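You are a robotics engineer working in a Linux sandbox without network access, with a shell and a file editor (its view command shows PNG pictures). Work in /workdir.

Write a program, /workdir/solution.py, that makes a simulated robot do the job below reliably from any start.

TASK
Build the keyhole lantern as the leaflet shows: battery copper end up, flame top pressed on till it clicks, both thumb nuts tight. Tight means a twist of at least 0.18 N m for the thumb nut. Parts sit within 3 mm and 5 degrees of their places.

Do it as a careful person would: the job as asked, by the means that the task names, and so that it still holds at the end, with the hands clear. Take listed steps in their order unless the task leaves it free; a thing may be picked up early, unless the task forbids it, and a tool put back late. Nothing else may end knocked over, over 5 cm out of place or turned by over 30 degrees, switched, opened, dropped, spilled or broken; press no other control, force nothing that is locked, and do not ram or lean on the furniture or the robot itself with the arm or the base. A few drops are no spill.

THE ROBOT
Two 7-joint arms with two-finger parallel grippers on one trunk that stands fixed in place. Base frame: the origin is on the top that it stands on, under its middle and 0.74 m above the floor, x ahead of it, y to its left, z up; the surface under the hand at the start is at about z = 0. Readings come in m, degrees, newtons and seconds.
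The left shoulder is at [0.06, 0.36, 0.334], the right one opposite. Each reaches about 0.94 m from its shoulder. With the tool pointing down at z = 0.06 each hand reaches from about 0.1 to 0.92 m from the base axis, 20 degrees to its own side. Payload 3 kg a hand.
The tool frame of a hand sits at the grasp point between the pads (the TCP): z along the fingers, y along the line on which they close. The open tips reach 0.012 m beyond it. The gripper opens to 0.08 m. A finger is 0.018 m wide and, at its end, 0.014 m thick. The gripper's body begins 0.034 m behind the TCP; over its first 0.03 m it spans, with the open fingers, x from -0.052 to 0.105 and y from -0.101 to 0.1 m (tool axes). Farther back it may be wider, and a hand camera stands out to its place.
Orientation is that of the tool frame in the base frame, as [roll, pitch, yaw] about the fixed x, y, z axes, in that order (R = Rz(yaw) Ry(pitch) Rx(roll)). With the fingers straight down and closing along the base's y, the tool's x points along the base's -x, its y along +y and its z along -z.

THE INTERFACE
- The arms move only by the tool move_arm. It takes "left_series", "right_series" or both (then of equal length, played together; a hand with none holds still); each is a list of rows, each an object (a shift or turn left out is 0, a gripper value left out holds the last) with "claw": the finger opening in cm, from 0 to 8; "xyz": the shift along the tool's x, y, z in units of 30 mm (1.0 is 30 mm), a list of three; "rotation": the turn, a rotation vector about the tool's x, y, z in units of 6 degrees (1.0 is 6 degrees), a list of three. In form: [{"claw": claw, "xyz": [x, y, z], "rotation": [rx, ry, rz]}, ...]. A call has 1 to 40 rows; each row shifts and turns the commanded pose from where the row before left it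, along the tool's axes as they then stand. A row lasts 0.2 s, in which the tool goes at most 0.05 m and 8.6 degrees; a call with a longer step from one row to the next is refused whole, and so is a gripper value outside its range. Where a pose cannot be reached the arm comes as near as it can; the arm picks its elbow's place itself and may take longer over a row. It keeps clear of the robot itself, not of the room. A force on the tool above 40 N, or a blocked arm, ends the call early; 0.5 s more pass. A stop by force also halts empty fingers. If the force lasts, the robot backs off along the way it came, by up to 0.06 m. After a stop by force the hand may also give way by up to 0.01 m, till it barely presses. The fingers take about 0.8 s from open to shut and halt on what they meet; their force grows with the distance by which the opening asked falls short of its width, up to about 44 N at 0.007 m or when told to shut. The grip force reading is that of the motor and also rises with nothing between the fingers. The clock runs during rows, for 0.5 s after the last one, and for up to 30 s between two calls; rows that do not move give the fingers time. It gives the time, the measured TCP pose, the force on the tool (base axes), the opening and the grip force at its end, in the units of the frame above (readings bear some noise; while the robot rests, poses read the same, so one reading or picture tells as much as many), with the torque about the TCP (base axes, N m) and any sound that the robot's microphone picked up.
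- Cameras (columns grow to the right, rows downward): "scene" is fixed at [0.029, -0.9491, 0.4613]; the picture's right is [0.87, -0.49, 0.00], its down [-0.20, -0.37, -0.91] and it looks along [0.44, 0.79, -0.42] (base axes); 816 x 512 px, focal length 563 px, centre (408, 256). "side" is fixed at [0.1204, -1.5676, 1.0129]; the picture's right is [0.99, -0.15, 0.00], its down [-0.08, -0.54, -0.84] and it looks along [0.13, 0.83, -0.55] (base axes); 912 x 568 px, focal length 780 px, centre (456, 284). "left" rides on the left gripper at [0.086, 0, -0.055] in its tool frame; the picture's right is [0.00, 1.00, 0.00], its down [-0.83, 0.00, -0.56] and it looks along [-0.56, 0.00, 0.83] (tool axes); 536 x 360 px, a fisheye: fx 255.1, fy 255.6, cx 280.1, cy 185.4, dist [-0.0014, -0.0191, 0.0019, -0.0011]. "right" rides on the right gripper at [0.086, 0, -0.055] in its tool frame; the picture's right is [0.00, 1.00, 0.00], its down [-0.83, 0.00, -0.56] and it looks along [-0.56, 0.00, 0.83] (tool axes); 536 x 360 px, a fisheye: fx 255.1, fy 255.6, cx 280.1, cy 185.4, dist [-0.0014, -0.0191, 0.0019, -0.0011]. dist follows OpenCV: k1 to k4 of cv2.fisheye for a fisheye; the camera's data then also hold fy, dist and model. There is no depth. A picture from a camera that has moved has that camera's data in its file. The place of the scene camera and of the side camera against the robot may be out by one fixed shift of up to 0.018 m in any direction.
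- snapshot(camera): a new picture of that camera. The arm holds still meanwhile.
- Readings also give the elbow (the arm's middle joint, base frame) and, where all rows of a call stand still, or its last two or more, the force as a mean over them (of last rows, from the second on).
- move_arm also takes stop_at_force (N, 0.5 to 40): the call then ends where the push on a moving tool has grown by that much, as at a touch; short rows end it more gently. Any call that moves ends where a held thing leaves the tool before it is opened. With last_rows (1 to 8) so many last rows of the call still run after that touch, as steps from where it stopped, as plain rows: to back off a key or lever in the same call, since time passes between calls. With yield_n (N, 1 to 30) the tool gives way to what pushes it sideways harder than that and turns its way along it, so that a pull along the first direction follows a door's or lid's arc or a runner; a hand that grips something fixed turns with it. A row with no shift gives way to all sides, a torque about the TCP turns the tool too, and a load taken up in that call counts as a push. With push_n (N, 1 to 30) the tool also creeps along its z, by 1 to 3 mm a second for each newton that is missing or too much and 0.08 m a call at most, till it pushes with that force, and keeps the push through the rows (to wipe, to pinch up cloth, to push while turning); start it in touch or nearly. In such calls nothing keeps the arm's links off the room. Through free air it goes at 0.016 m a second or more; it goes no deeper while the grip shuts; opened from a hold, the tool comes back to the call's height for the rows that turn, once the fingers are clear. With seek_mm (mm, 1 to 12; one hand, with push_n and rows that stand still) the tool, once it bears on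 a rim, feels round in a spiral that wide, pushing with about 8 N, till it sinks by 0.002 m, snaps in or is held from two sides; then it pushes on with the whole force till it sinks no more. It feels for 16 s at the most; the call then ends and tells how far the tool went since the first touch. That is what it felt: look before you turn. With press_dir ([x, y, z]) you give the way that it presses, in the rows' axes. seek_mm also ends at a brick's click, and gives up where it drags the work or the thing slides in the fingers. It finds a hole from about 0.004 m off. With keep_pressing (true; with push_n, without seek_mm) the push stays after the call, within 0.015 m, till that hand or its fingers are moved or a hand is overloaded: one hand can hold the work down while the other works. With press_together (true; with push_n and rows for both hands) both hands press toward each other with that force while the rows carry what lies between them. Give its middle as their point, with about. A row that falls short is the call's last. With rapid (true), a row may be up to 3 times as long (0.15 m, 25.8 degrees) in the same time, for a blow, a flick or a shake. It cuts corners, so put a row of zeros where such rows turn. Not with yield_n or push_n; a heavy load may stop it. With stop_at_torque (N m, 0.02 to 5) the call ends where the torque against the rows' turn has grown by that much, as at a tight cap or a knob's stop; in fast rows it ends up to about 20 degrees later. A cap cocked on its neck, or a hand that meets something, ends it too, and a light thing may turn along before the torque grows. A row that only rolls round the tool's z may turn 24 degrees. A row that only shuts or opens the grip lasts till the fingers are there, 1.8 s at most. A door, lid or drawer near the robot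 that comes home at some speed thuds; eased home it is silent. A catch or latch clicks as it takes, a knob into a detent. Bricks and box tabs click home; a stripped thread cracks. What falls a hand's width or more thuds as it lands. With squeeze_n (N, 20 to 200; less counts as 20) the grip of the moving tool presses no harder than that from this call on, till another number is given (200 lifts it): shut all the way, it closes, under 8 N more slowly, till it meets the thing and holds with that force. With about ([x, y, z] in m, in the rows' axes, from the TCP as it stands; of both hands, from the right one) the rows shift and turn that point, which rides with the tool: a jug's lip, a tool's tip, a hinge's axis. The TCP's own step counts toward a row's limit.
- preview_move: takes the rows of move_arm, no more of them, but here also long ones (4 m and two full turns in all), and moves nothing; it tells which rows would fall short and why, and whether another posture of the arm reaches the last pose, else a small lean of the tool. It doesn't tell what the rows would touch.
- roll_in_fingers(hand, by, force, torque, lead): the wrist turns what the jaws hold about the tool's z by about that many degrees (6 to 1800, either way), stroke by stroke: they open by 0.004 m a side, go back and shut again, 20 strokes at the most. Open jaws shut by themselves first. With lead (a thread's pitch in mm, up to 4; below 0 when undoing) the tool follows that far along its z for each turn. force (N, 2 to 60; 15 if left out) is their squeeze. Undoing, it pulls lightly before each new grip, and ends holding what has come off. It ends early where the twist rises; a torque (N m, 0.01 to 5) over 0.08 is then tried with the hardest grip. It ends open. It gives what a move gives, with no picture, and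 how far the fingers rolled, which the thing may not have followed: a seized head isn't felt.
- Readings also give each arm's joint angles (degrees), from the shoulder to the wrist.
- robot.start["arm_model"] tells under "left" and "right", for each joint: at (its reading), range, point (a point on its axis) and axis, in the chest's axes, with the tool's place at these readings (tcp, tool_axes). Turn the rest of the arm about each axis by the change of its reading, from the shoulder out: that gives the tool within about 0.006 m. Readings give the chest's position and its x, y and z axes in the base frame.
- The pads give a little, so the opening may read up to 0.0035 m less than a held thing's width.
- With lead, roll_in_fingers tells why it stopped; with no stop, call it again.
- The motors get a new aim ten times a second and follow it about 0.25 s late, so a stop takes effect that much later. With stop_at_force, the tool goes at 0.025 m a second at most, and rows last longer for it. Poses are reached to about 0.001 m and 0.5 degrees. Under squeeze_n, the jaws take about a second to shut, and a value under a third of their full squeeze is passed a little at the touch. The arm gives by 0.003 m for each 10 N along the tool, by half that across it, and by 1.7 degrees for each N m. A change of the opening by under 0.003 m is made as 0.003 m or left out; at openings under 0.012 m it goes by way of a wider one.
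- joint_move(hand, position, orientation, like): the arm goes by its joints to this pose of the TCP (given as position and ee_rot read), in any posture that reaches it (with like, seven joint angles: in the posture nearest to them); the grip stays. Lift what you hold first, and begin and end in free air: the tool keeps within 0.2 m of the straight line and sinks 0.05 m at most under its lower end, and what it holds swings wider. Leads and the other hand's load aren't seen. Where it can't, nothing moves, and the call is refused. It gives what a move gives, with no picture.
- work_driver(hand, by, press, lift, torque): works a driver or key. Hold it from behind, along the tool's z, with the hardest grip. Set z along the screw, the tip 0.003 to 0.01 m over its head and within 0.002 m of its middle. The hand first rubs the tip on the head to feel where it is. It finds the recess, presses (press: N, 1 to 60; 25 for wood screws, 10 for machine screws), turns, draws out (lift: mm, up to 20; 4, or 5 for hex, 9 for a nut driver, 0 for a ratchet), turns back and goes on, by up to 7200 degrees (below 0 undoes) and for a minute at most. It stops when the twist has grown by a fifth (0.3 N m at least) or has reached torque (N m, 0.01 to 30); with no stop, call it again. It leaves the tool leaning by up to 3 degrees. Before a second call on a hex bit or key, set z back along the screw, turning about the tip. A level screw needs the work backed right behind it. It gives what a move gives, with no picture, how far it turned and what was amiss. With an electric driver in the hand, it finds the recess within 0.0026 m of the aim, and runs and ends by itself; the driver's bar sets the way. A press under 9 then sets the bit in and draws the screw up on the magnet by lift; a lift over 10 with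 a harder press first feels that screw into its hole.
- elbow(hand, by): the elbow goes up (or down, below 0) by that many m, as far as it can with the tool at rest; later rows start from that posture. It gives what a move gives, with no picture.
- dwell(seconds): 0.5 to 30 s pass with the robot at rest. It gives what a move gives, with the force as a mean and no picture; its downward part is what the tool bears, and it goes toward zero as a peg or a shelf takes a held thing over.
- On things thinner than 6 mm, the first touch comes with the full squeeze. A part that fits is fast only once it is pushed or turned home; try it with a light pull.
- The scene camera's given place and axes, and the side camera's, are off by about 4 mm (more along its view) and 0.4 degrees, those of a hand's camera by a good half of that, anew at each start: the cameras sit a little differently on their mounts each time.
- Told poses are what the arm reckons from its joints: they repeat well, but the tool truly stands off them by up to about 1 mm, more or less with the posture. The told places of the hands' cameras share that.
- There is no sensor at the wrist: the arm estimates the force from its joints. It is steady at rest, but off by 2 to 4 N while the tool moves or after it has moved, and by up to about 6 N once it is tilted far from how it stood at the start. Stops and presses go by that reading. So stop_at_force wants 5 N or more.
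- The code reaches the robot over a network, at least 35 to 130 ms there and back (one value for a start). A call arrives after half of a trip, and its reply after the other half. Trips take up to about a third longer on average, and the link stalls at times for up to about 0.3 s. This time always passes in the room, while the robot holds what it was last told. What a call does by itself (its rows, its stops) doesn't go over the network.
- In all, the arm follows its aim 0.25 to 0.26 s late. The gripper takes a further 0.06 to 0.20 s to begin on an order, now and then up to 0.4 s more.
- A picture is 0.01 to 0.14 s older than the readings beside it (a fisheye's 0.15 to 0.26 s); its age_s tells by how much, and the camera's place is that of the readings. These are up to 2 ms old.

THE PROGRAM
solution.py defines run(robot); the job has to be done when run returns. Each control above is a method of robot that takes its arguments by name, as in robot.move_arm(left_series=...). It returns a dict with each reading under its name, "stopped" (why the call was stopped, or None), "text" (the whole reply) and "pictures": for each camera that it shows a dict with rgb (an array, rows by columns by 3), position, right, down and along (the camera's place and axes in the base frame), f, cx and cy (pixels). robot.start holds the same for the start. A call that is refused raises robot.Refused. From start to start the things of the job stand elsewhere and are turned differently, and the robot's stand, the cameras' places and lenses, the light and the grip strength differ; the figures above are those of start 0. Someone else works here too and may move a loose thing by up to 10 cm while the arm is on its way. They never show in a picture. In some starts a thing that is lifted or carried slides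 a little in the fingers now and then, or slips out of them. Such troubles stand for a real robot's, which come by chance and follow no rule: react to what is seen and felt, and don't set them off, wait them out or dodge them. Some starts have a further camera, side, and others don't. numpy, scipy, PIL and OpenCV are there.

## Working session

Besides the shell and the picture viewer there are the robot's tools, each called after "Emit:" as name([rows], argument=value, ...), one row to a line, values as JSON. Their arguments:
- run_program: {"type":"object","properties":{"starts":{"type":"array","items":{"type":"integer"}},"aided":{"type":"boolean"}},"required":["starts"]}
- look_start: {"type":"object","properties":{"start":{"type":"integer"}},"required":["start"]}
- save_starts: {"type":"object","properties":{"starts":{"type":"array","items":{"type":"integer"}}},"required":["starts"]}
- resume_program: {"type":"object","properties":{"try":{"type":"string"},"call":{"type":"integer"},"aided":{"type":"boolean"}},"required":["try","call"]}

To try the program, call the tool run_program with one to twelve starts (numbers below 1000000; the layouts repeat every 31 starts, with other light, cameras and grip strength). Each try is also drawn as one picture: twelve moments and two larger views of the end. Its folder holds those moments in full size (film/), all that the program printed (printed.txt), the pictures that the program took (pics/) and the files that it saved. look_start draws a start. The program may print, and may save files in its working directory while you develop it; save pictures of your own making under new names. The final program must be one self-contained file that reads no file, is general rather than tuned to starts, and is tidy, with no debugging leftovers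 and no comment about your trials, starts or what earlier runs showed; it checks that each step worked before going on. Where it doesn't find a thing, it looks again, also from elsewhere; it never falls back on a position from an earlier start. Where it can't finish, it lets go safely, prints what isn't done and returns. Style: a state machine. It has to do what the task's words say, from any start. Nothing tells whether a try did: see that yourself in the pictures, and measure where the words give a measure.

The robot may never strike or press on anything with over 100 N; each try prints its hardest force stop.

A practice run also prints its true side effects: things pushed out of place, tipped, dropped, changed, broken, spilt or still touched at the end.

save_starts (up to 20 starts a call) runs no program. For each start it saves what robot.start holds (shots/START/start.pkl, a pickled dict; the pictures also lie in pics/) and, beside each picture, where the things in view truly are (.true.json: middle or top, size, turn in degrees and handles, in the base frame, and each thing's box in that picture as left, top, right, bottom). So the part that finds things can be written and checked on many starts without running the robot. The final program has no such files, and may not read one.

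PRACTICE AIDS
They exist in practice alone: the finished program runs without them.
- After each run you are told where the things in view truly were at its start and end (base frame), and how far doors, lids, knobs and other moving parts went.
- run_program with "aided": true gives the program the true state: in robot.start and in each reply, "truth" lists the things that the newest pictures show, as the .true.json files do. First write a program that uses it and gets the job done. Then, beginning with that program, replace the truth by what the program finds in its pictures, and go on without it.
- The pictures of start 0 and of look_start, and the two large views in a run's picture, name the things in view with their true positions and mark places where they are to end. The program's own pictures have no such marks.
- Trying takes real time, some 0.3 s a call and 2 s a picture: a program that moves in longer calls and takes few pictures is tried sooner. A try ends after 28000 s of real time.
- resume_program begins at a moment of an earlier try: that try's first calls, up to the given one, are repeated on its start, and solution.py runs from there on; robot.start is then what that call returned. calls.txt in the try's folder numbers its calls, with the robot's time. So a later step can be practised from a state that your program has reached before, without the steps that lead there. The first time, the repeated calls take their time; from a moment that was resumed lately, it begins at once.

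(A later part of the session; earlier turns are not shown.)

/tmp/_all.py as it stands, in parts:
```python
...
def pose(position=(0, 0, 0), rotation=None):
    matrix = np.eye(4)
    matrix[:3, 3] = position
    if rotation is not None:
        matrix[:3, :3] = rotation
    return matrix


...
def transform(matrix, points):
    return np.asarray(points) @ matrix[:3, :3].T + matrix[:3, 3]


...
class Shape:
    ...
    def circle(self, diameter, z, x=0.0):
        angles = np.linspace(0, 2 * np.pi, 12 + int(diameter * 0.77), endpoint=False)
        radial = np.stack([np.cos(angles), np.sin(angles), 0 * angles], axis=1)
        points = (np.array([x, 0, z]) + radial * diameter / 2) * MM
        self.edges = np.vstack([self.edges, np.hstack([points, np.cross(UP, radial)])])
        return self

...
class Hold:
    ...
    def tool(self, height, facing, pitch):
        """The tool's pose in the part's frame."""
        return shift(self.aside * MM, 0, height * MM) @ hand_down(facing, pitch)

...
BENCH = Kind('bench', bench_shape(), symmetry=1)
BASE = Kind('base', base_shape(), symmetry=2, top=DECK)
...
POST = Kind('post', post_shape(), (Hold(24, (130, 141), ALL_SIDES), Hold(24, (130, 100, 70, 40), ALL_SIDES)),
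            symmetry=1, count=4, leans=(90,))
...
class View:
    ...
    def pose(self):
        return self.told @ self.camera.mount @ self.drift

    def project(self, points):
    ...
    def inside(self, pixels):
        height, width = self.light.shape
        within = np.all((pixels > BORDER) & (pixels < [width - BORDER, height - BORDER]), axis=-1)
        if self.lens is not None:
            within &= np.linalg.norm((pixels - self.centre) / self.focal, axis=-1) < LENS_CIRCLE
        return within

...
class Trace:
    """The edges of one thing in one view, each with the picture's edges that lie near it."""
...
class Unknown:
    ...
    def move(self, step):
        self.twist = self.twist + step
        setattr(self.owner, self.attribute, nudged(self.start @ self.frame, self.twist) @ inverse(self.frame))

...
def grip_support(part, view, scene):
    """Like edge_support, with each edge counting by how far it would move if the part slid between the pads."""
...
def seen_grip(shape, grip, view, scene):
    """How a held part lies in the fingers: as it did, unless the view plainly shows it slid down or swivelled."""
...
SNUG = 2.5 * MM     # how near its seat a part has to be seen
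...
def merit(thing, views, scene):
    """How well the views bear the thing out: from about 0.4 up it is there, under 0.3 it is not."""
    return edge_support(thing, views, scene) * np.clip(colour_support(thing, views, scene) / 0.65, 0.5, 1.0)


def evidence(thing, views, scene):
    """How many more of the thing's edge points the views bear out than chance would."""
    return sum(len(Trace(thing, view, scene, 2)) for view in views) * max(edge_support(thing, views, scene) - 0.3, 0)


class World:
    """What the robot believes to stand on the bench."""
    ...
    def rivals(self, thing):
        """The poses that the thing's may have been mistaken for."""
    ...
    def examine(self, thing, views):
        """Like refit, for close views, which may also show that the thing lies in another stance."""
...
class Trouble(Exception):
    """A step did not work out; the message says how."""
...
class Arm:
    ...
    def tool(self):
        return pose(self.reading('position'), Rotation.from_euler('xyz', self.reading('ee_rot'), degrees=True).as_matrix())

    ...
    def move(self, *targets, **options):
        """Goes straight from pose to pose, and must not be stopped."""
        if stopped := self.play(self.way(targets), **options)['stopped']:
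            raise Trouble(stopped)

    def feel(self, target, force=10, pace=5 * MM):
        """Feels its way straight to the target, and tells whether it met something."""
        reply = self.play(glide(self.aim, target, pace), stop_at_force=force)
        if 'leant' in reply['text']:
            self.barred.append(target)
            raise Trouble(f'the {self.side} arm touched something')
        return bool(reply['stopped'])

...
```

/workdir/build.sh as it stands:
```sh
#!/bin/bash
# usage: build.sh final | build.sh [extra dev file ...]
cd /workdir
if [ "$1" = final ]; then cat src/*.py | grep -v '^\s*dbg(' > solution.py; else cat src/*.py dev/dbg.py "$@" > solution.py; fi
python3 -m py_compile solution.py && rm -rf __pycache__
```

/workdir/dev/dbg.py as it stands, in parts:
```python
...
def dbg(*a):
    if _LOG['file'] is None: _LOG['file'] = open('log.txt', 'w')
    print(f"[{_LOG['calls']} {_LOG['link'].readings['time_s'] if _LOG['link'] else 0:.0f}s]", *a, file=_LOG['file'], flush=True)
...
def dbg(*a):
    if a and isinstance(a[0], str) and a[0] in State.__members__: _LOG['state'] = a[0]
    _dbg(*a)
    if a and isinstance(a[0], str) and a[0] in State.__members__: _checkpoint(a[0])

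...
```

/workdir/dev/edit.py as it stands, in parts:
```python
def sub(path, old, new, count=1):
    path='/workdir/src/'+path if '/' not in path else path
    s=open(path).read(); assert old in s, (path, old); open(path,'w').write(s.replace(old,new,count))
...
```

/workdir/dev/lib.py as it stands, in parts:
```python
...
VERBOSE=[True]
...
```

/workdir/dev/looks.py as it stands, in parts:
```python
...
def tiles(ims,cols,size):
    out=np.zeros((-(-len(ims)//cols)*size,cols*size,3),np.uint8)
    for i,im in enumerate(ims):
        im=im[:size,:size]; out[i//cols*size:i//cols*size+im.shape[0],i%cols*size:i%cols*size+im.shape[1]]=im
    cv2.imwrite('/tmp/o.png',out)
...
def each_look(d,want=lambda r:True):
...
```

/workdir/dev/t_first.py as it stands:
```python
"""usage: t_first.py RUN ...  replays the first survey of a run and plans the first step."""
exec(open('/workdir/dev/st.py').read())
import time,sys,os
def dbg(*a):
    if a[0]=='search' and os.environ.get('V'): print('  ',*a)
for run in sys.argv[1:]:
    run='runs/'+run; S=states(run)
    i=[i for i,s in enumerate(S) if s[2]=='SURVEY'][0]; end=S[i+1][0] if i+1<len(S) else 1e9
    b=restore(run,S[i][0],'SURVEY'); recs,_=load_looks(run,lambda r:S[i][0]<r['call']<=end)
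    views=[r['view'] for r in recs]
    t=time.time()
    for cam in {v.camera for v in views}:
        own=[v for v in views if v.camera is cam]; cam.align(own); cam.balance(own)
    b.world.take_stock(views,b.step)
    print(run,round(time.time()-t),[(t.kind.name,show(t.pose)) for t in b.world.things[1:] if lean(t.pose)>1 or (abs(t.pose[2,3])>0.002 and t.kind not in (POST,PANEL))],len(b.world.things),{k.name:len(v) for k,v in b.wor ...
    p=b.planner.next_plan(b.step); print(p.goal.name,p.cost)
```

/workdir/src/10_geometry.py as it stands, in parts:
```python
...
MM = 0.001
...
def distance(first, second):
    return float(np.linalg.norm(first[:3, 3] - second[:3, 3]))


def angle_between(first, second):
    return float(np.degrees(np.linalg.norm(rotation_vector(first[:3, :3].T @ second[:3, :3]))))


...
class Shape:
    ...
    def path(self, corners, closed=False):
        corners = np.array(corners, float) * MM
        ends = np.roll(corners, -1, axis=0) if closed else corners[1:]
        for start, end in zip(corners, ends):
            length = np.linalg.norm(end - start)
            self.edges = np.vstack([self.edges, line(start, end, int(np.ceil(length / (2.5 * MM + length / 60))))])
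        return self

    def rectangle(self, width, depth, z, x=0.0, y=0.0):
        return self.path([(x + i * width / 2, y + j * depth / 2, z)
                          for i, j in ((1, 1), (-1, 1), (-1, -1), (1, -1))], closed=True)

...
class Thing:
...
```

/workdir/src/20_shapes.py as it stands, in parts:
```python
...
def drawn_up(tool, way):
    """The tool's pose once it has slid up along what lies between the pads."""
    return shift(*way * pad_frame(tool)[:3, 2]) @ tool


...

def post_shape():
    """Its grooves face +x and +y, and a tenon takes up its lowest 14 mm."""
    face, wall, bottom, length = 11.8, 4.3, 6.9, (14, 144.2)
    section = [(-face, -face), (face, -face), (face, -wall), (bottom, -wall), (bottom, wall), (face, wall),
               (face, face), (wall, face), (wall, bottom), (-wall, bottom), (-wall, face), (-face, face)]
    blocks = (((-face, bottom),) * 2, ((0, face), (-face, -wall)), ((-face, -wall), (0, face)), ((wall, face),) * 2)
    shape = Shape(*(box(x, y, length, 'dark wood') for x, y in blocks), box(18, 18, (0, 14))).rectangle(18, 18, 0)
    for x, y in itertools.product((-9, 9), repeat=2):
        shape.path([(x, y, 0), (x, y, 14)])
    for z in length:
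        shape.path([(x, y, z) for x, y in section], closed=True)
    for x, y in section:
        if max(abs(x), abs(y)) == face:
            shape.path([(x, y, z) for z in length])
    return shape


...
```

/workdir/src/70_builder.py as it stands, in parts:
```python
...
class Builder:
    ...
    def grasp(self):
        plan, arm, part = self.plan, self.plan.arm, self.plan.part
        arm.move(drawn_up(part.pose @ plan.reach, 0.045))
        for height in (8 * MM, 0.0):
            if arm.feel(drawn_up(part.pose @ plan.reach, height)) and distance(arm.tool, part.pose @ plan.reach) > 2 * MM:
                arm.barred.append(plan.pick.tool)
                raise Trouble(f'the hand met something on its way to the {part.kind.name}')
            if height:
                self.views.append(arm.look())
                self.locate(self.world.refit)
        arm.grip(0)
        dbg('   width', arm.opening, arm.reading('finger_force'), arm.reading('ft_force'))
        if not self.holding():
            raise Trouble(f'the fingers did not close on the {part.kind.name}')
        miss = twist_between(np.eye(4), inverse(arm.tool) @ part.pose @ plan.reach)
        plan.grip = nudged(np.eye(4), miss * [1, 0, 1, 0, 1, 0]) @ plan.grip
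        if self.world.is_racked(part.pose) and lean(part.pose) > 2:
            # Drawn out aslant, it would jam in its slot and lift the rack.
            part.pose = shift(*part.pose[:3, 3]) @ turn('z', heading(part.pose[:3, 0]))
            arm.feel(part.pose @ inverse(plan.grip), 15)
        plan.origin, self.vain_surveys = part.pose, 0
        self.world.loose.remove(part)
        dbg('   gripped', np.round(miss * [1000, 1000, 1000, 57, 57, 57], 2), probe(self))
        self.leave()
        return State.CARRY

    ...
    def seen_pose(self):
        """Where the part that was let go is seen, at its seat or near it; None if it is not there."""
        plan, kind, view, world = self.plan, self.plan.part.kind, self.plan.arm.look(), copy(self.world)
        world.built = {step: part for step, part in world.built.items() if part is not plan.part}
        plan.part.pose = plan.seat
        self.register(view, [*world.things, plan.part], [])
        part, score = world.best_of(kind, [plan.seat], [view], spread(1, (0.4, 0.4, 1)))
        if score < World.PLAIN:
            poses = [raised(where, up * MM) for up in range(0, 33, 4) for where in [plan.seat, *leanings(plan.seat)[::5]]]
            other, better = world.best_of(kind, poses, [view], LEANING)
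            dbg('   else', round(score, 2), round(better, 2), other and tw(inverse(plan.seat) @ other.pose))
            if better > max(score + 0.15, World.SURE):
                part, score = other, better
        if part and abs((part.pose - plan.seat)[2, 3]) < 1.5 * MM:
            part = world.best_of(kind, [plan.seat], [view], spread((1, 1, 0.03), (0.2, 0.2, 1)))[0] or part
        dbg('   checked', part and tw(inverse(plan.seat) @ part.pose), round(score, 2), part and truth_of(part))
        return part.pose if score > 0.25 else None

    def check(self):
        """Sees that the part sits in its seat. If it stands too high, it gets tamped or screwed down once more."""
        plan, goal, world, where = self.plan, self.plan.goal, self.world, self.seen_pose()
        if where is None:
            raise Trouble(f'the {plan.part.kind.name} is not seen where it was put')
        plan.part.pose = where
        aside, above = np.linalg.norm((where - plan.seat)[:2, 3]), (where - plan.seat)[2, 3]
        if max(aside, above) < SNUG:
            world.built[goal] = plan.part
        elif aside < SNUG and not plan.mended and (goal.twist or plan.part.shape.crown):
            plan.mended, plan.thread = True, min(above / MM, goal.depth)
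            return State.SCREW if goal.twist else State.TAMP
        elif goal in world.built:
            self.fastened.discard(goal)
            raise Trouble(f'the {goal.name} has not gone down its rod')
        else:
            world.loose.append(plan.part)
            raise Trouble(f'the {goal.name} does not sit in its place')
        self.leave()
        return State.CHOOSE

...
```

View /tmp/o.png

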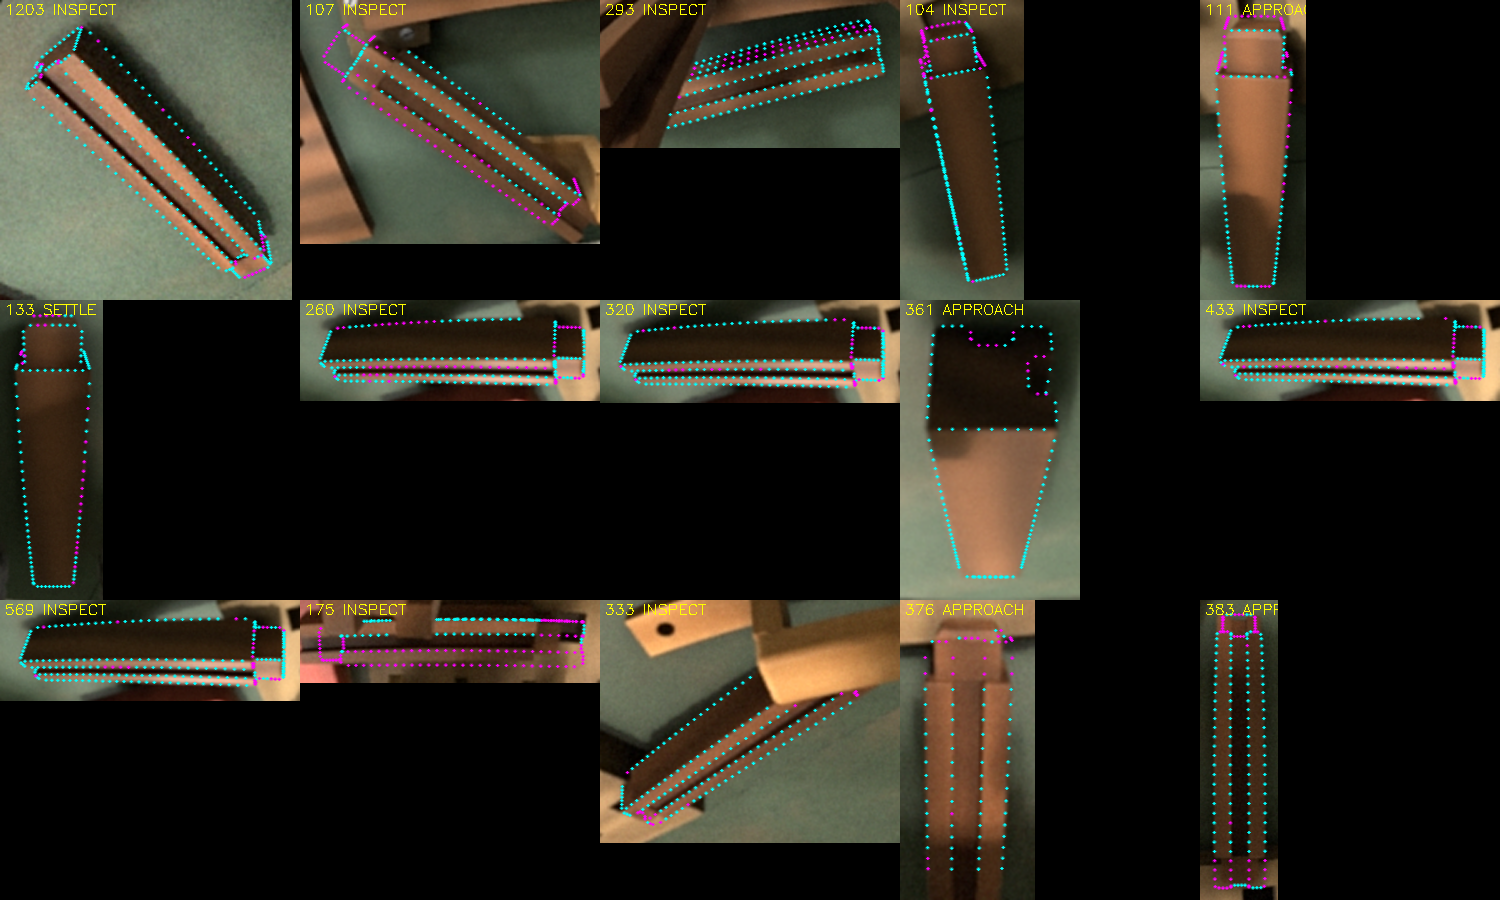

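```bash
cd /workdir && cat > /tmp/t_ten2.py <<'EOF'
exec(open('/workdir/dev/looks.py').read())
VERBOSE[0]=False
C={'040_start19':[610,636,659,688,841,1065],'050_start15':[104,133,320],'050_start17':[105,112,141,465],'050_start9':[725,1018]}
ims=[]
for run,calls in C.items():
    for r in each_look('runs/'+run,lambda r:r['call'] in calls):
        v=r['view']; th=r['thing']
        w=World()
        for o in r['scene'].values():
            if o.kind is BENCH: w.bench=o
            elif o.kind is BASE: w.base=o
            else: w.loose.append(o)
        w.examine(th,[v])
        P=transform(th.pose,[0,0,0.008]); px=v.project(P); h=int(0.02*255/np.linalg.norm(P-v.pose[:3,3]))
        if not v.inside(px): continue
        im=np.clip(v.rgb*1.8,0,255).astype(np.uint8)[...,::-1]; x0,y0=px.astype(int)-h
        im=np.pad(im,((h,h),(h,h),(0,0)))[y0+h:y0+3*h,x0+h:x0+3*h]; z=300/(2*h)
        im=cv2.resize(im,(300,300),interpolation=cv2.INTER_CUBIC)
        for p in Trace(th,v,[],2).pixels:
            q=(p-[x0,y0]+0.5)*z-0.5; cv2.circle(im,(int(q[0]*16),int(q[1]*16)),16,(255,255,0),-1,cv2.LINE_AA,4)
        ims.append(im)
tiles(ims,5,300)
EOF
python3 /tmp/t_ten2.py
```

```text
(no output)
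```

View /tmp/o.png

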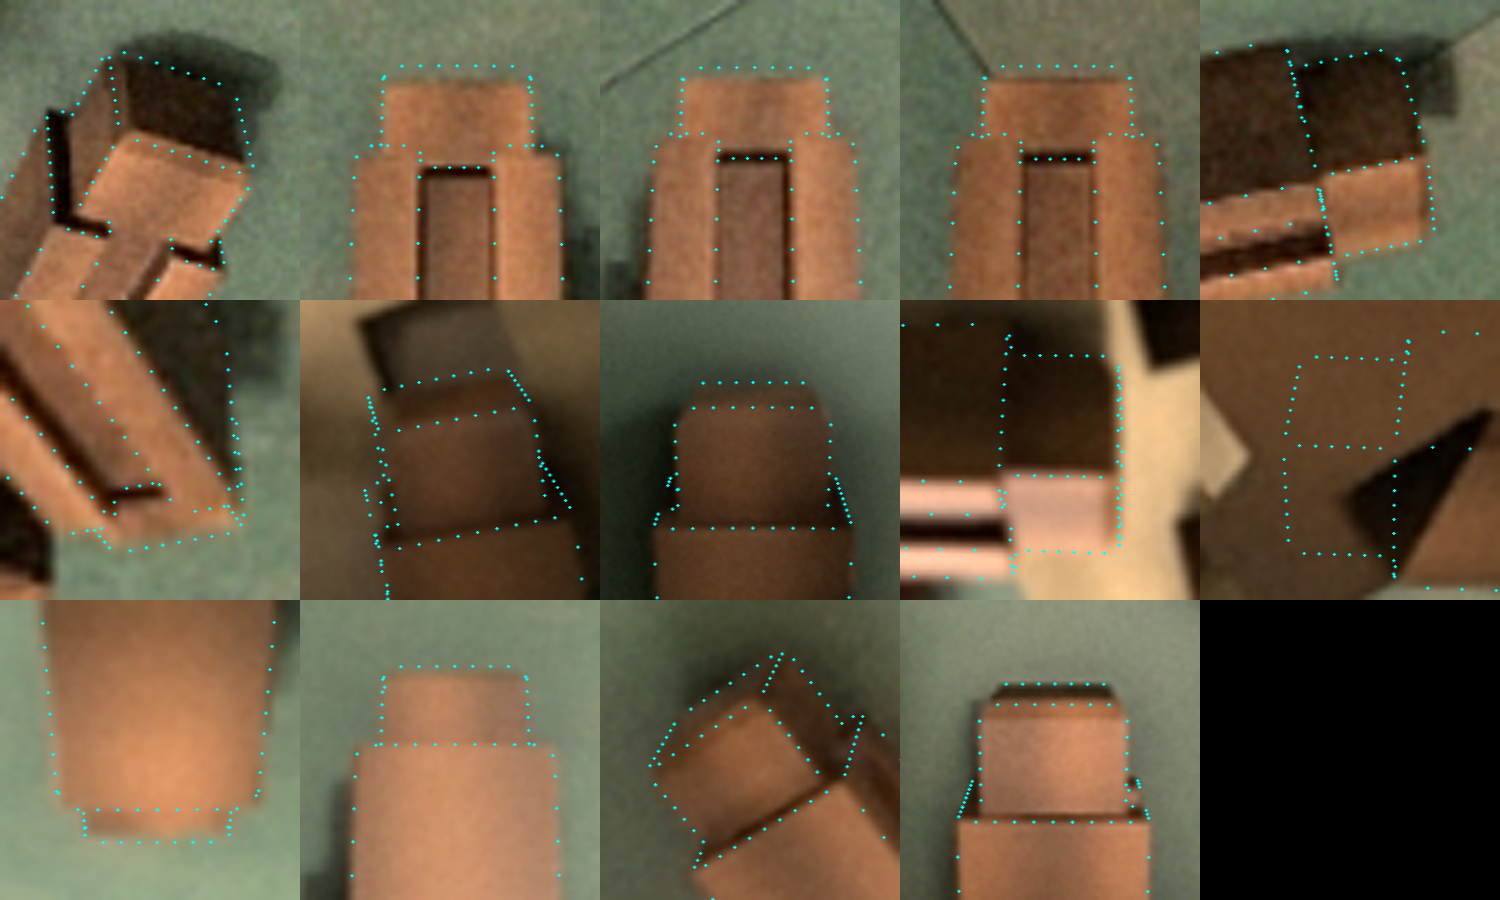

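```bash
cd /workdir && python3 - <<'EOF'
exec(open('/workdir/dev/edit.py').read())
sub('20_shapes.py',""".rectangle(18, 18, 0)
    for x, y in itertools.product((-9, 9), repeat=2):
        shape.path([(x, y, 0), (x, y, 14)])""",""".rectangle(18, 18, 1.5)
    for x, y in itertools.product((-9, 9), repeat=2):
        shape.path([(x, y, 1.5), (x, y, 14)])""")
sub('70_builder.py',"""        arm.move(drawn_up(part.pose @ plan.reach, 0.045))
        for height in (8 * MM, 0.0):
            if arm.feel(drawn_up(part.pose @ plan.reach, height)) and distance(arm.tool, part.pose @ plan.reach) > 2 * MM:
                arm.barred.append(plan.pick.tool)
                raise Trouble(f'the hand met something on its way to the {part.kind.name}')
            if height:
""","""        for height, look in ((45, False), (8, True), (0, False)):
            if arm.feel(drawn_up(part.pose @ plan.reach, height * MM)) and distance(arm.tool, part.pose @ plan.reach) > 2 * MM:
                arm.barred.append(plan.pick.tool)
                raise Trouble(f'the hand met something on its way to the {part.kind.name}')
            if look:
""")
sub('70_builder.py',"""[0] or part
        dbg('   checked'""","""[0] or part
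        if part and kind is POST:
            turned = [replace(part, pose=where) for where in world.rivals(part)]
            part = max([part, *turned], key=lambda other: evidence(other, [view], world.things) + 4 * (other is part))
        dbg('   checked'""")
sub('70_builder.py',"""        aside, above = np.linalg.norm((where - plan.seat)[:2, 3]), (where - plan.seat)[2, 3]
        if max(aside, above) < SNUG:
            world.built[goal] = plan.part
        elif aside < SNUG and not plan.mended""","""        *aside, above = (where - plan.seat)[:3, 3]
        in_line = np.linalg.norm(aside) < SNUG and angle_between(where, plan.seat) < 30
        if in_line and above < SNUG:
            world.built[goal] = plan.part
        elif in_line and not plan.mended""")
EOF
python3 dev/t_tenon.py | tail -1
cat > /tmp/t_held.py <<'EOF'
exec(open('/workdir/dev/looks.py').read())
VERBOSE[0]=False
ns={}; exec(''.join(open(f'/tmp/src_048/{f}').read() for f in ('10_geometry.py','20_shapes.py')),ns); old=copy(POST.shape); old.edges=ns['post_shape']().edges
print(len(old.edges),len(POST.shape.edges))
for run in sys.argv[1:]:
    out=[]
    for r in each_look(run,lambda r:r['state'] in('ALIGN','RETRY','GRASP') and r.get('part') and r['part'][1]=='post'):
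        v=r['view']; v.drift=np.eye(4); th=r['thing']; scene=[t for t in r['scene'].values() if t is not th and t.kind is not BENCH]
        if r['state']=='GRASP':
            out.append(f"m{merit(th,[v],scene)-merit(replace(th,shape=old),[v],scene):.2f}"); continue
        a,b=[seen_grip(s,r['grip'],v,scene) for s in (old,POST.shape)]
        out.append(f"{distance(a,b)*1000:.1f}/{grip_support(Thing(POST.shape,v.tool@b),v,scene)-grip_support(Thing(old,v.tool@a),v,scene):+.2f}")
    print(run[-2:],' '.join(out),flush=True)
EOF
python3 /tmp/t_held.py runs/049_start{55,56,57,58,60,61}
```

```text
33 44
316 364
55 m0.00 0.0/-0.01 0.0/-0.01 0.0/-0.08 m0.00 0.0/+0.03 0.0/+0.03 m0.00 0.0/+0.02 0.0/-0.00 m0.00 0.0/-0.08 0.0/-0.08
56 m0.00 0.0/+0.02 0.0/+0.03 m0.00 0.0/+0.02 0.0/+0.02 m0.00 0.0/+0.01 0.0/+0.02 m0.00 0.0/-0.00 0.0/+0.00
57 m0.00 0.0/+0.04 0.0/+0.04 m0.00 0.0/+0.03 0.0/+0.05 m0.00 0.0/+0.00 0.0/+0.02 m0.00 0.0/+0.00 0.0/-0.00
58 m0.00 m0.00 0.0/-0.03 0.0/-0.04 0.0/-0.06 m0.00 0.0/+0.04 0.0/+0.03 m0.00 0.0/+0.04 0.0/+0.04 m0.00 0.0/+0.01 0.0/+0.01
60 m0.00 0.0/+0.04 0.0/+0.03 m0.00 0.0/+0.00 0.0/+0.00 m0.00 0.0/+0.04 0.0/+0.05 m0.00 0.0/+0.02 0.0/+0.02
61 m0.00 0.0/-0.03 0.0/-0.01 m0.00 0.0/+0.03 0.0/+0.05 m0.00 0.0/-0.01 0.0/-0.01 m0.00 0.0/-0.01 0.0/+0.02
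```

```bash
cd /workdir && bash build.sh && cp -r src /tmp/src_051 && python3 dev/t_first.py 049_start58 2>&1 | tail -5
```

```text
runs/049_start58 26 [] 22 {}
dish 5.204042582942634
```

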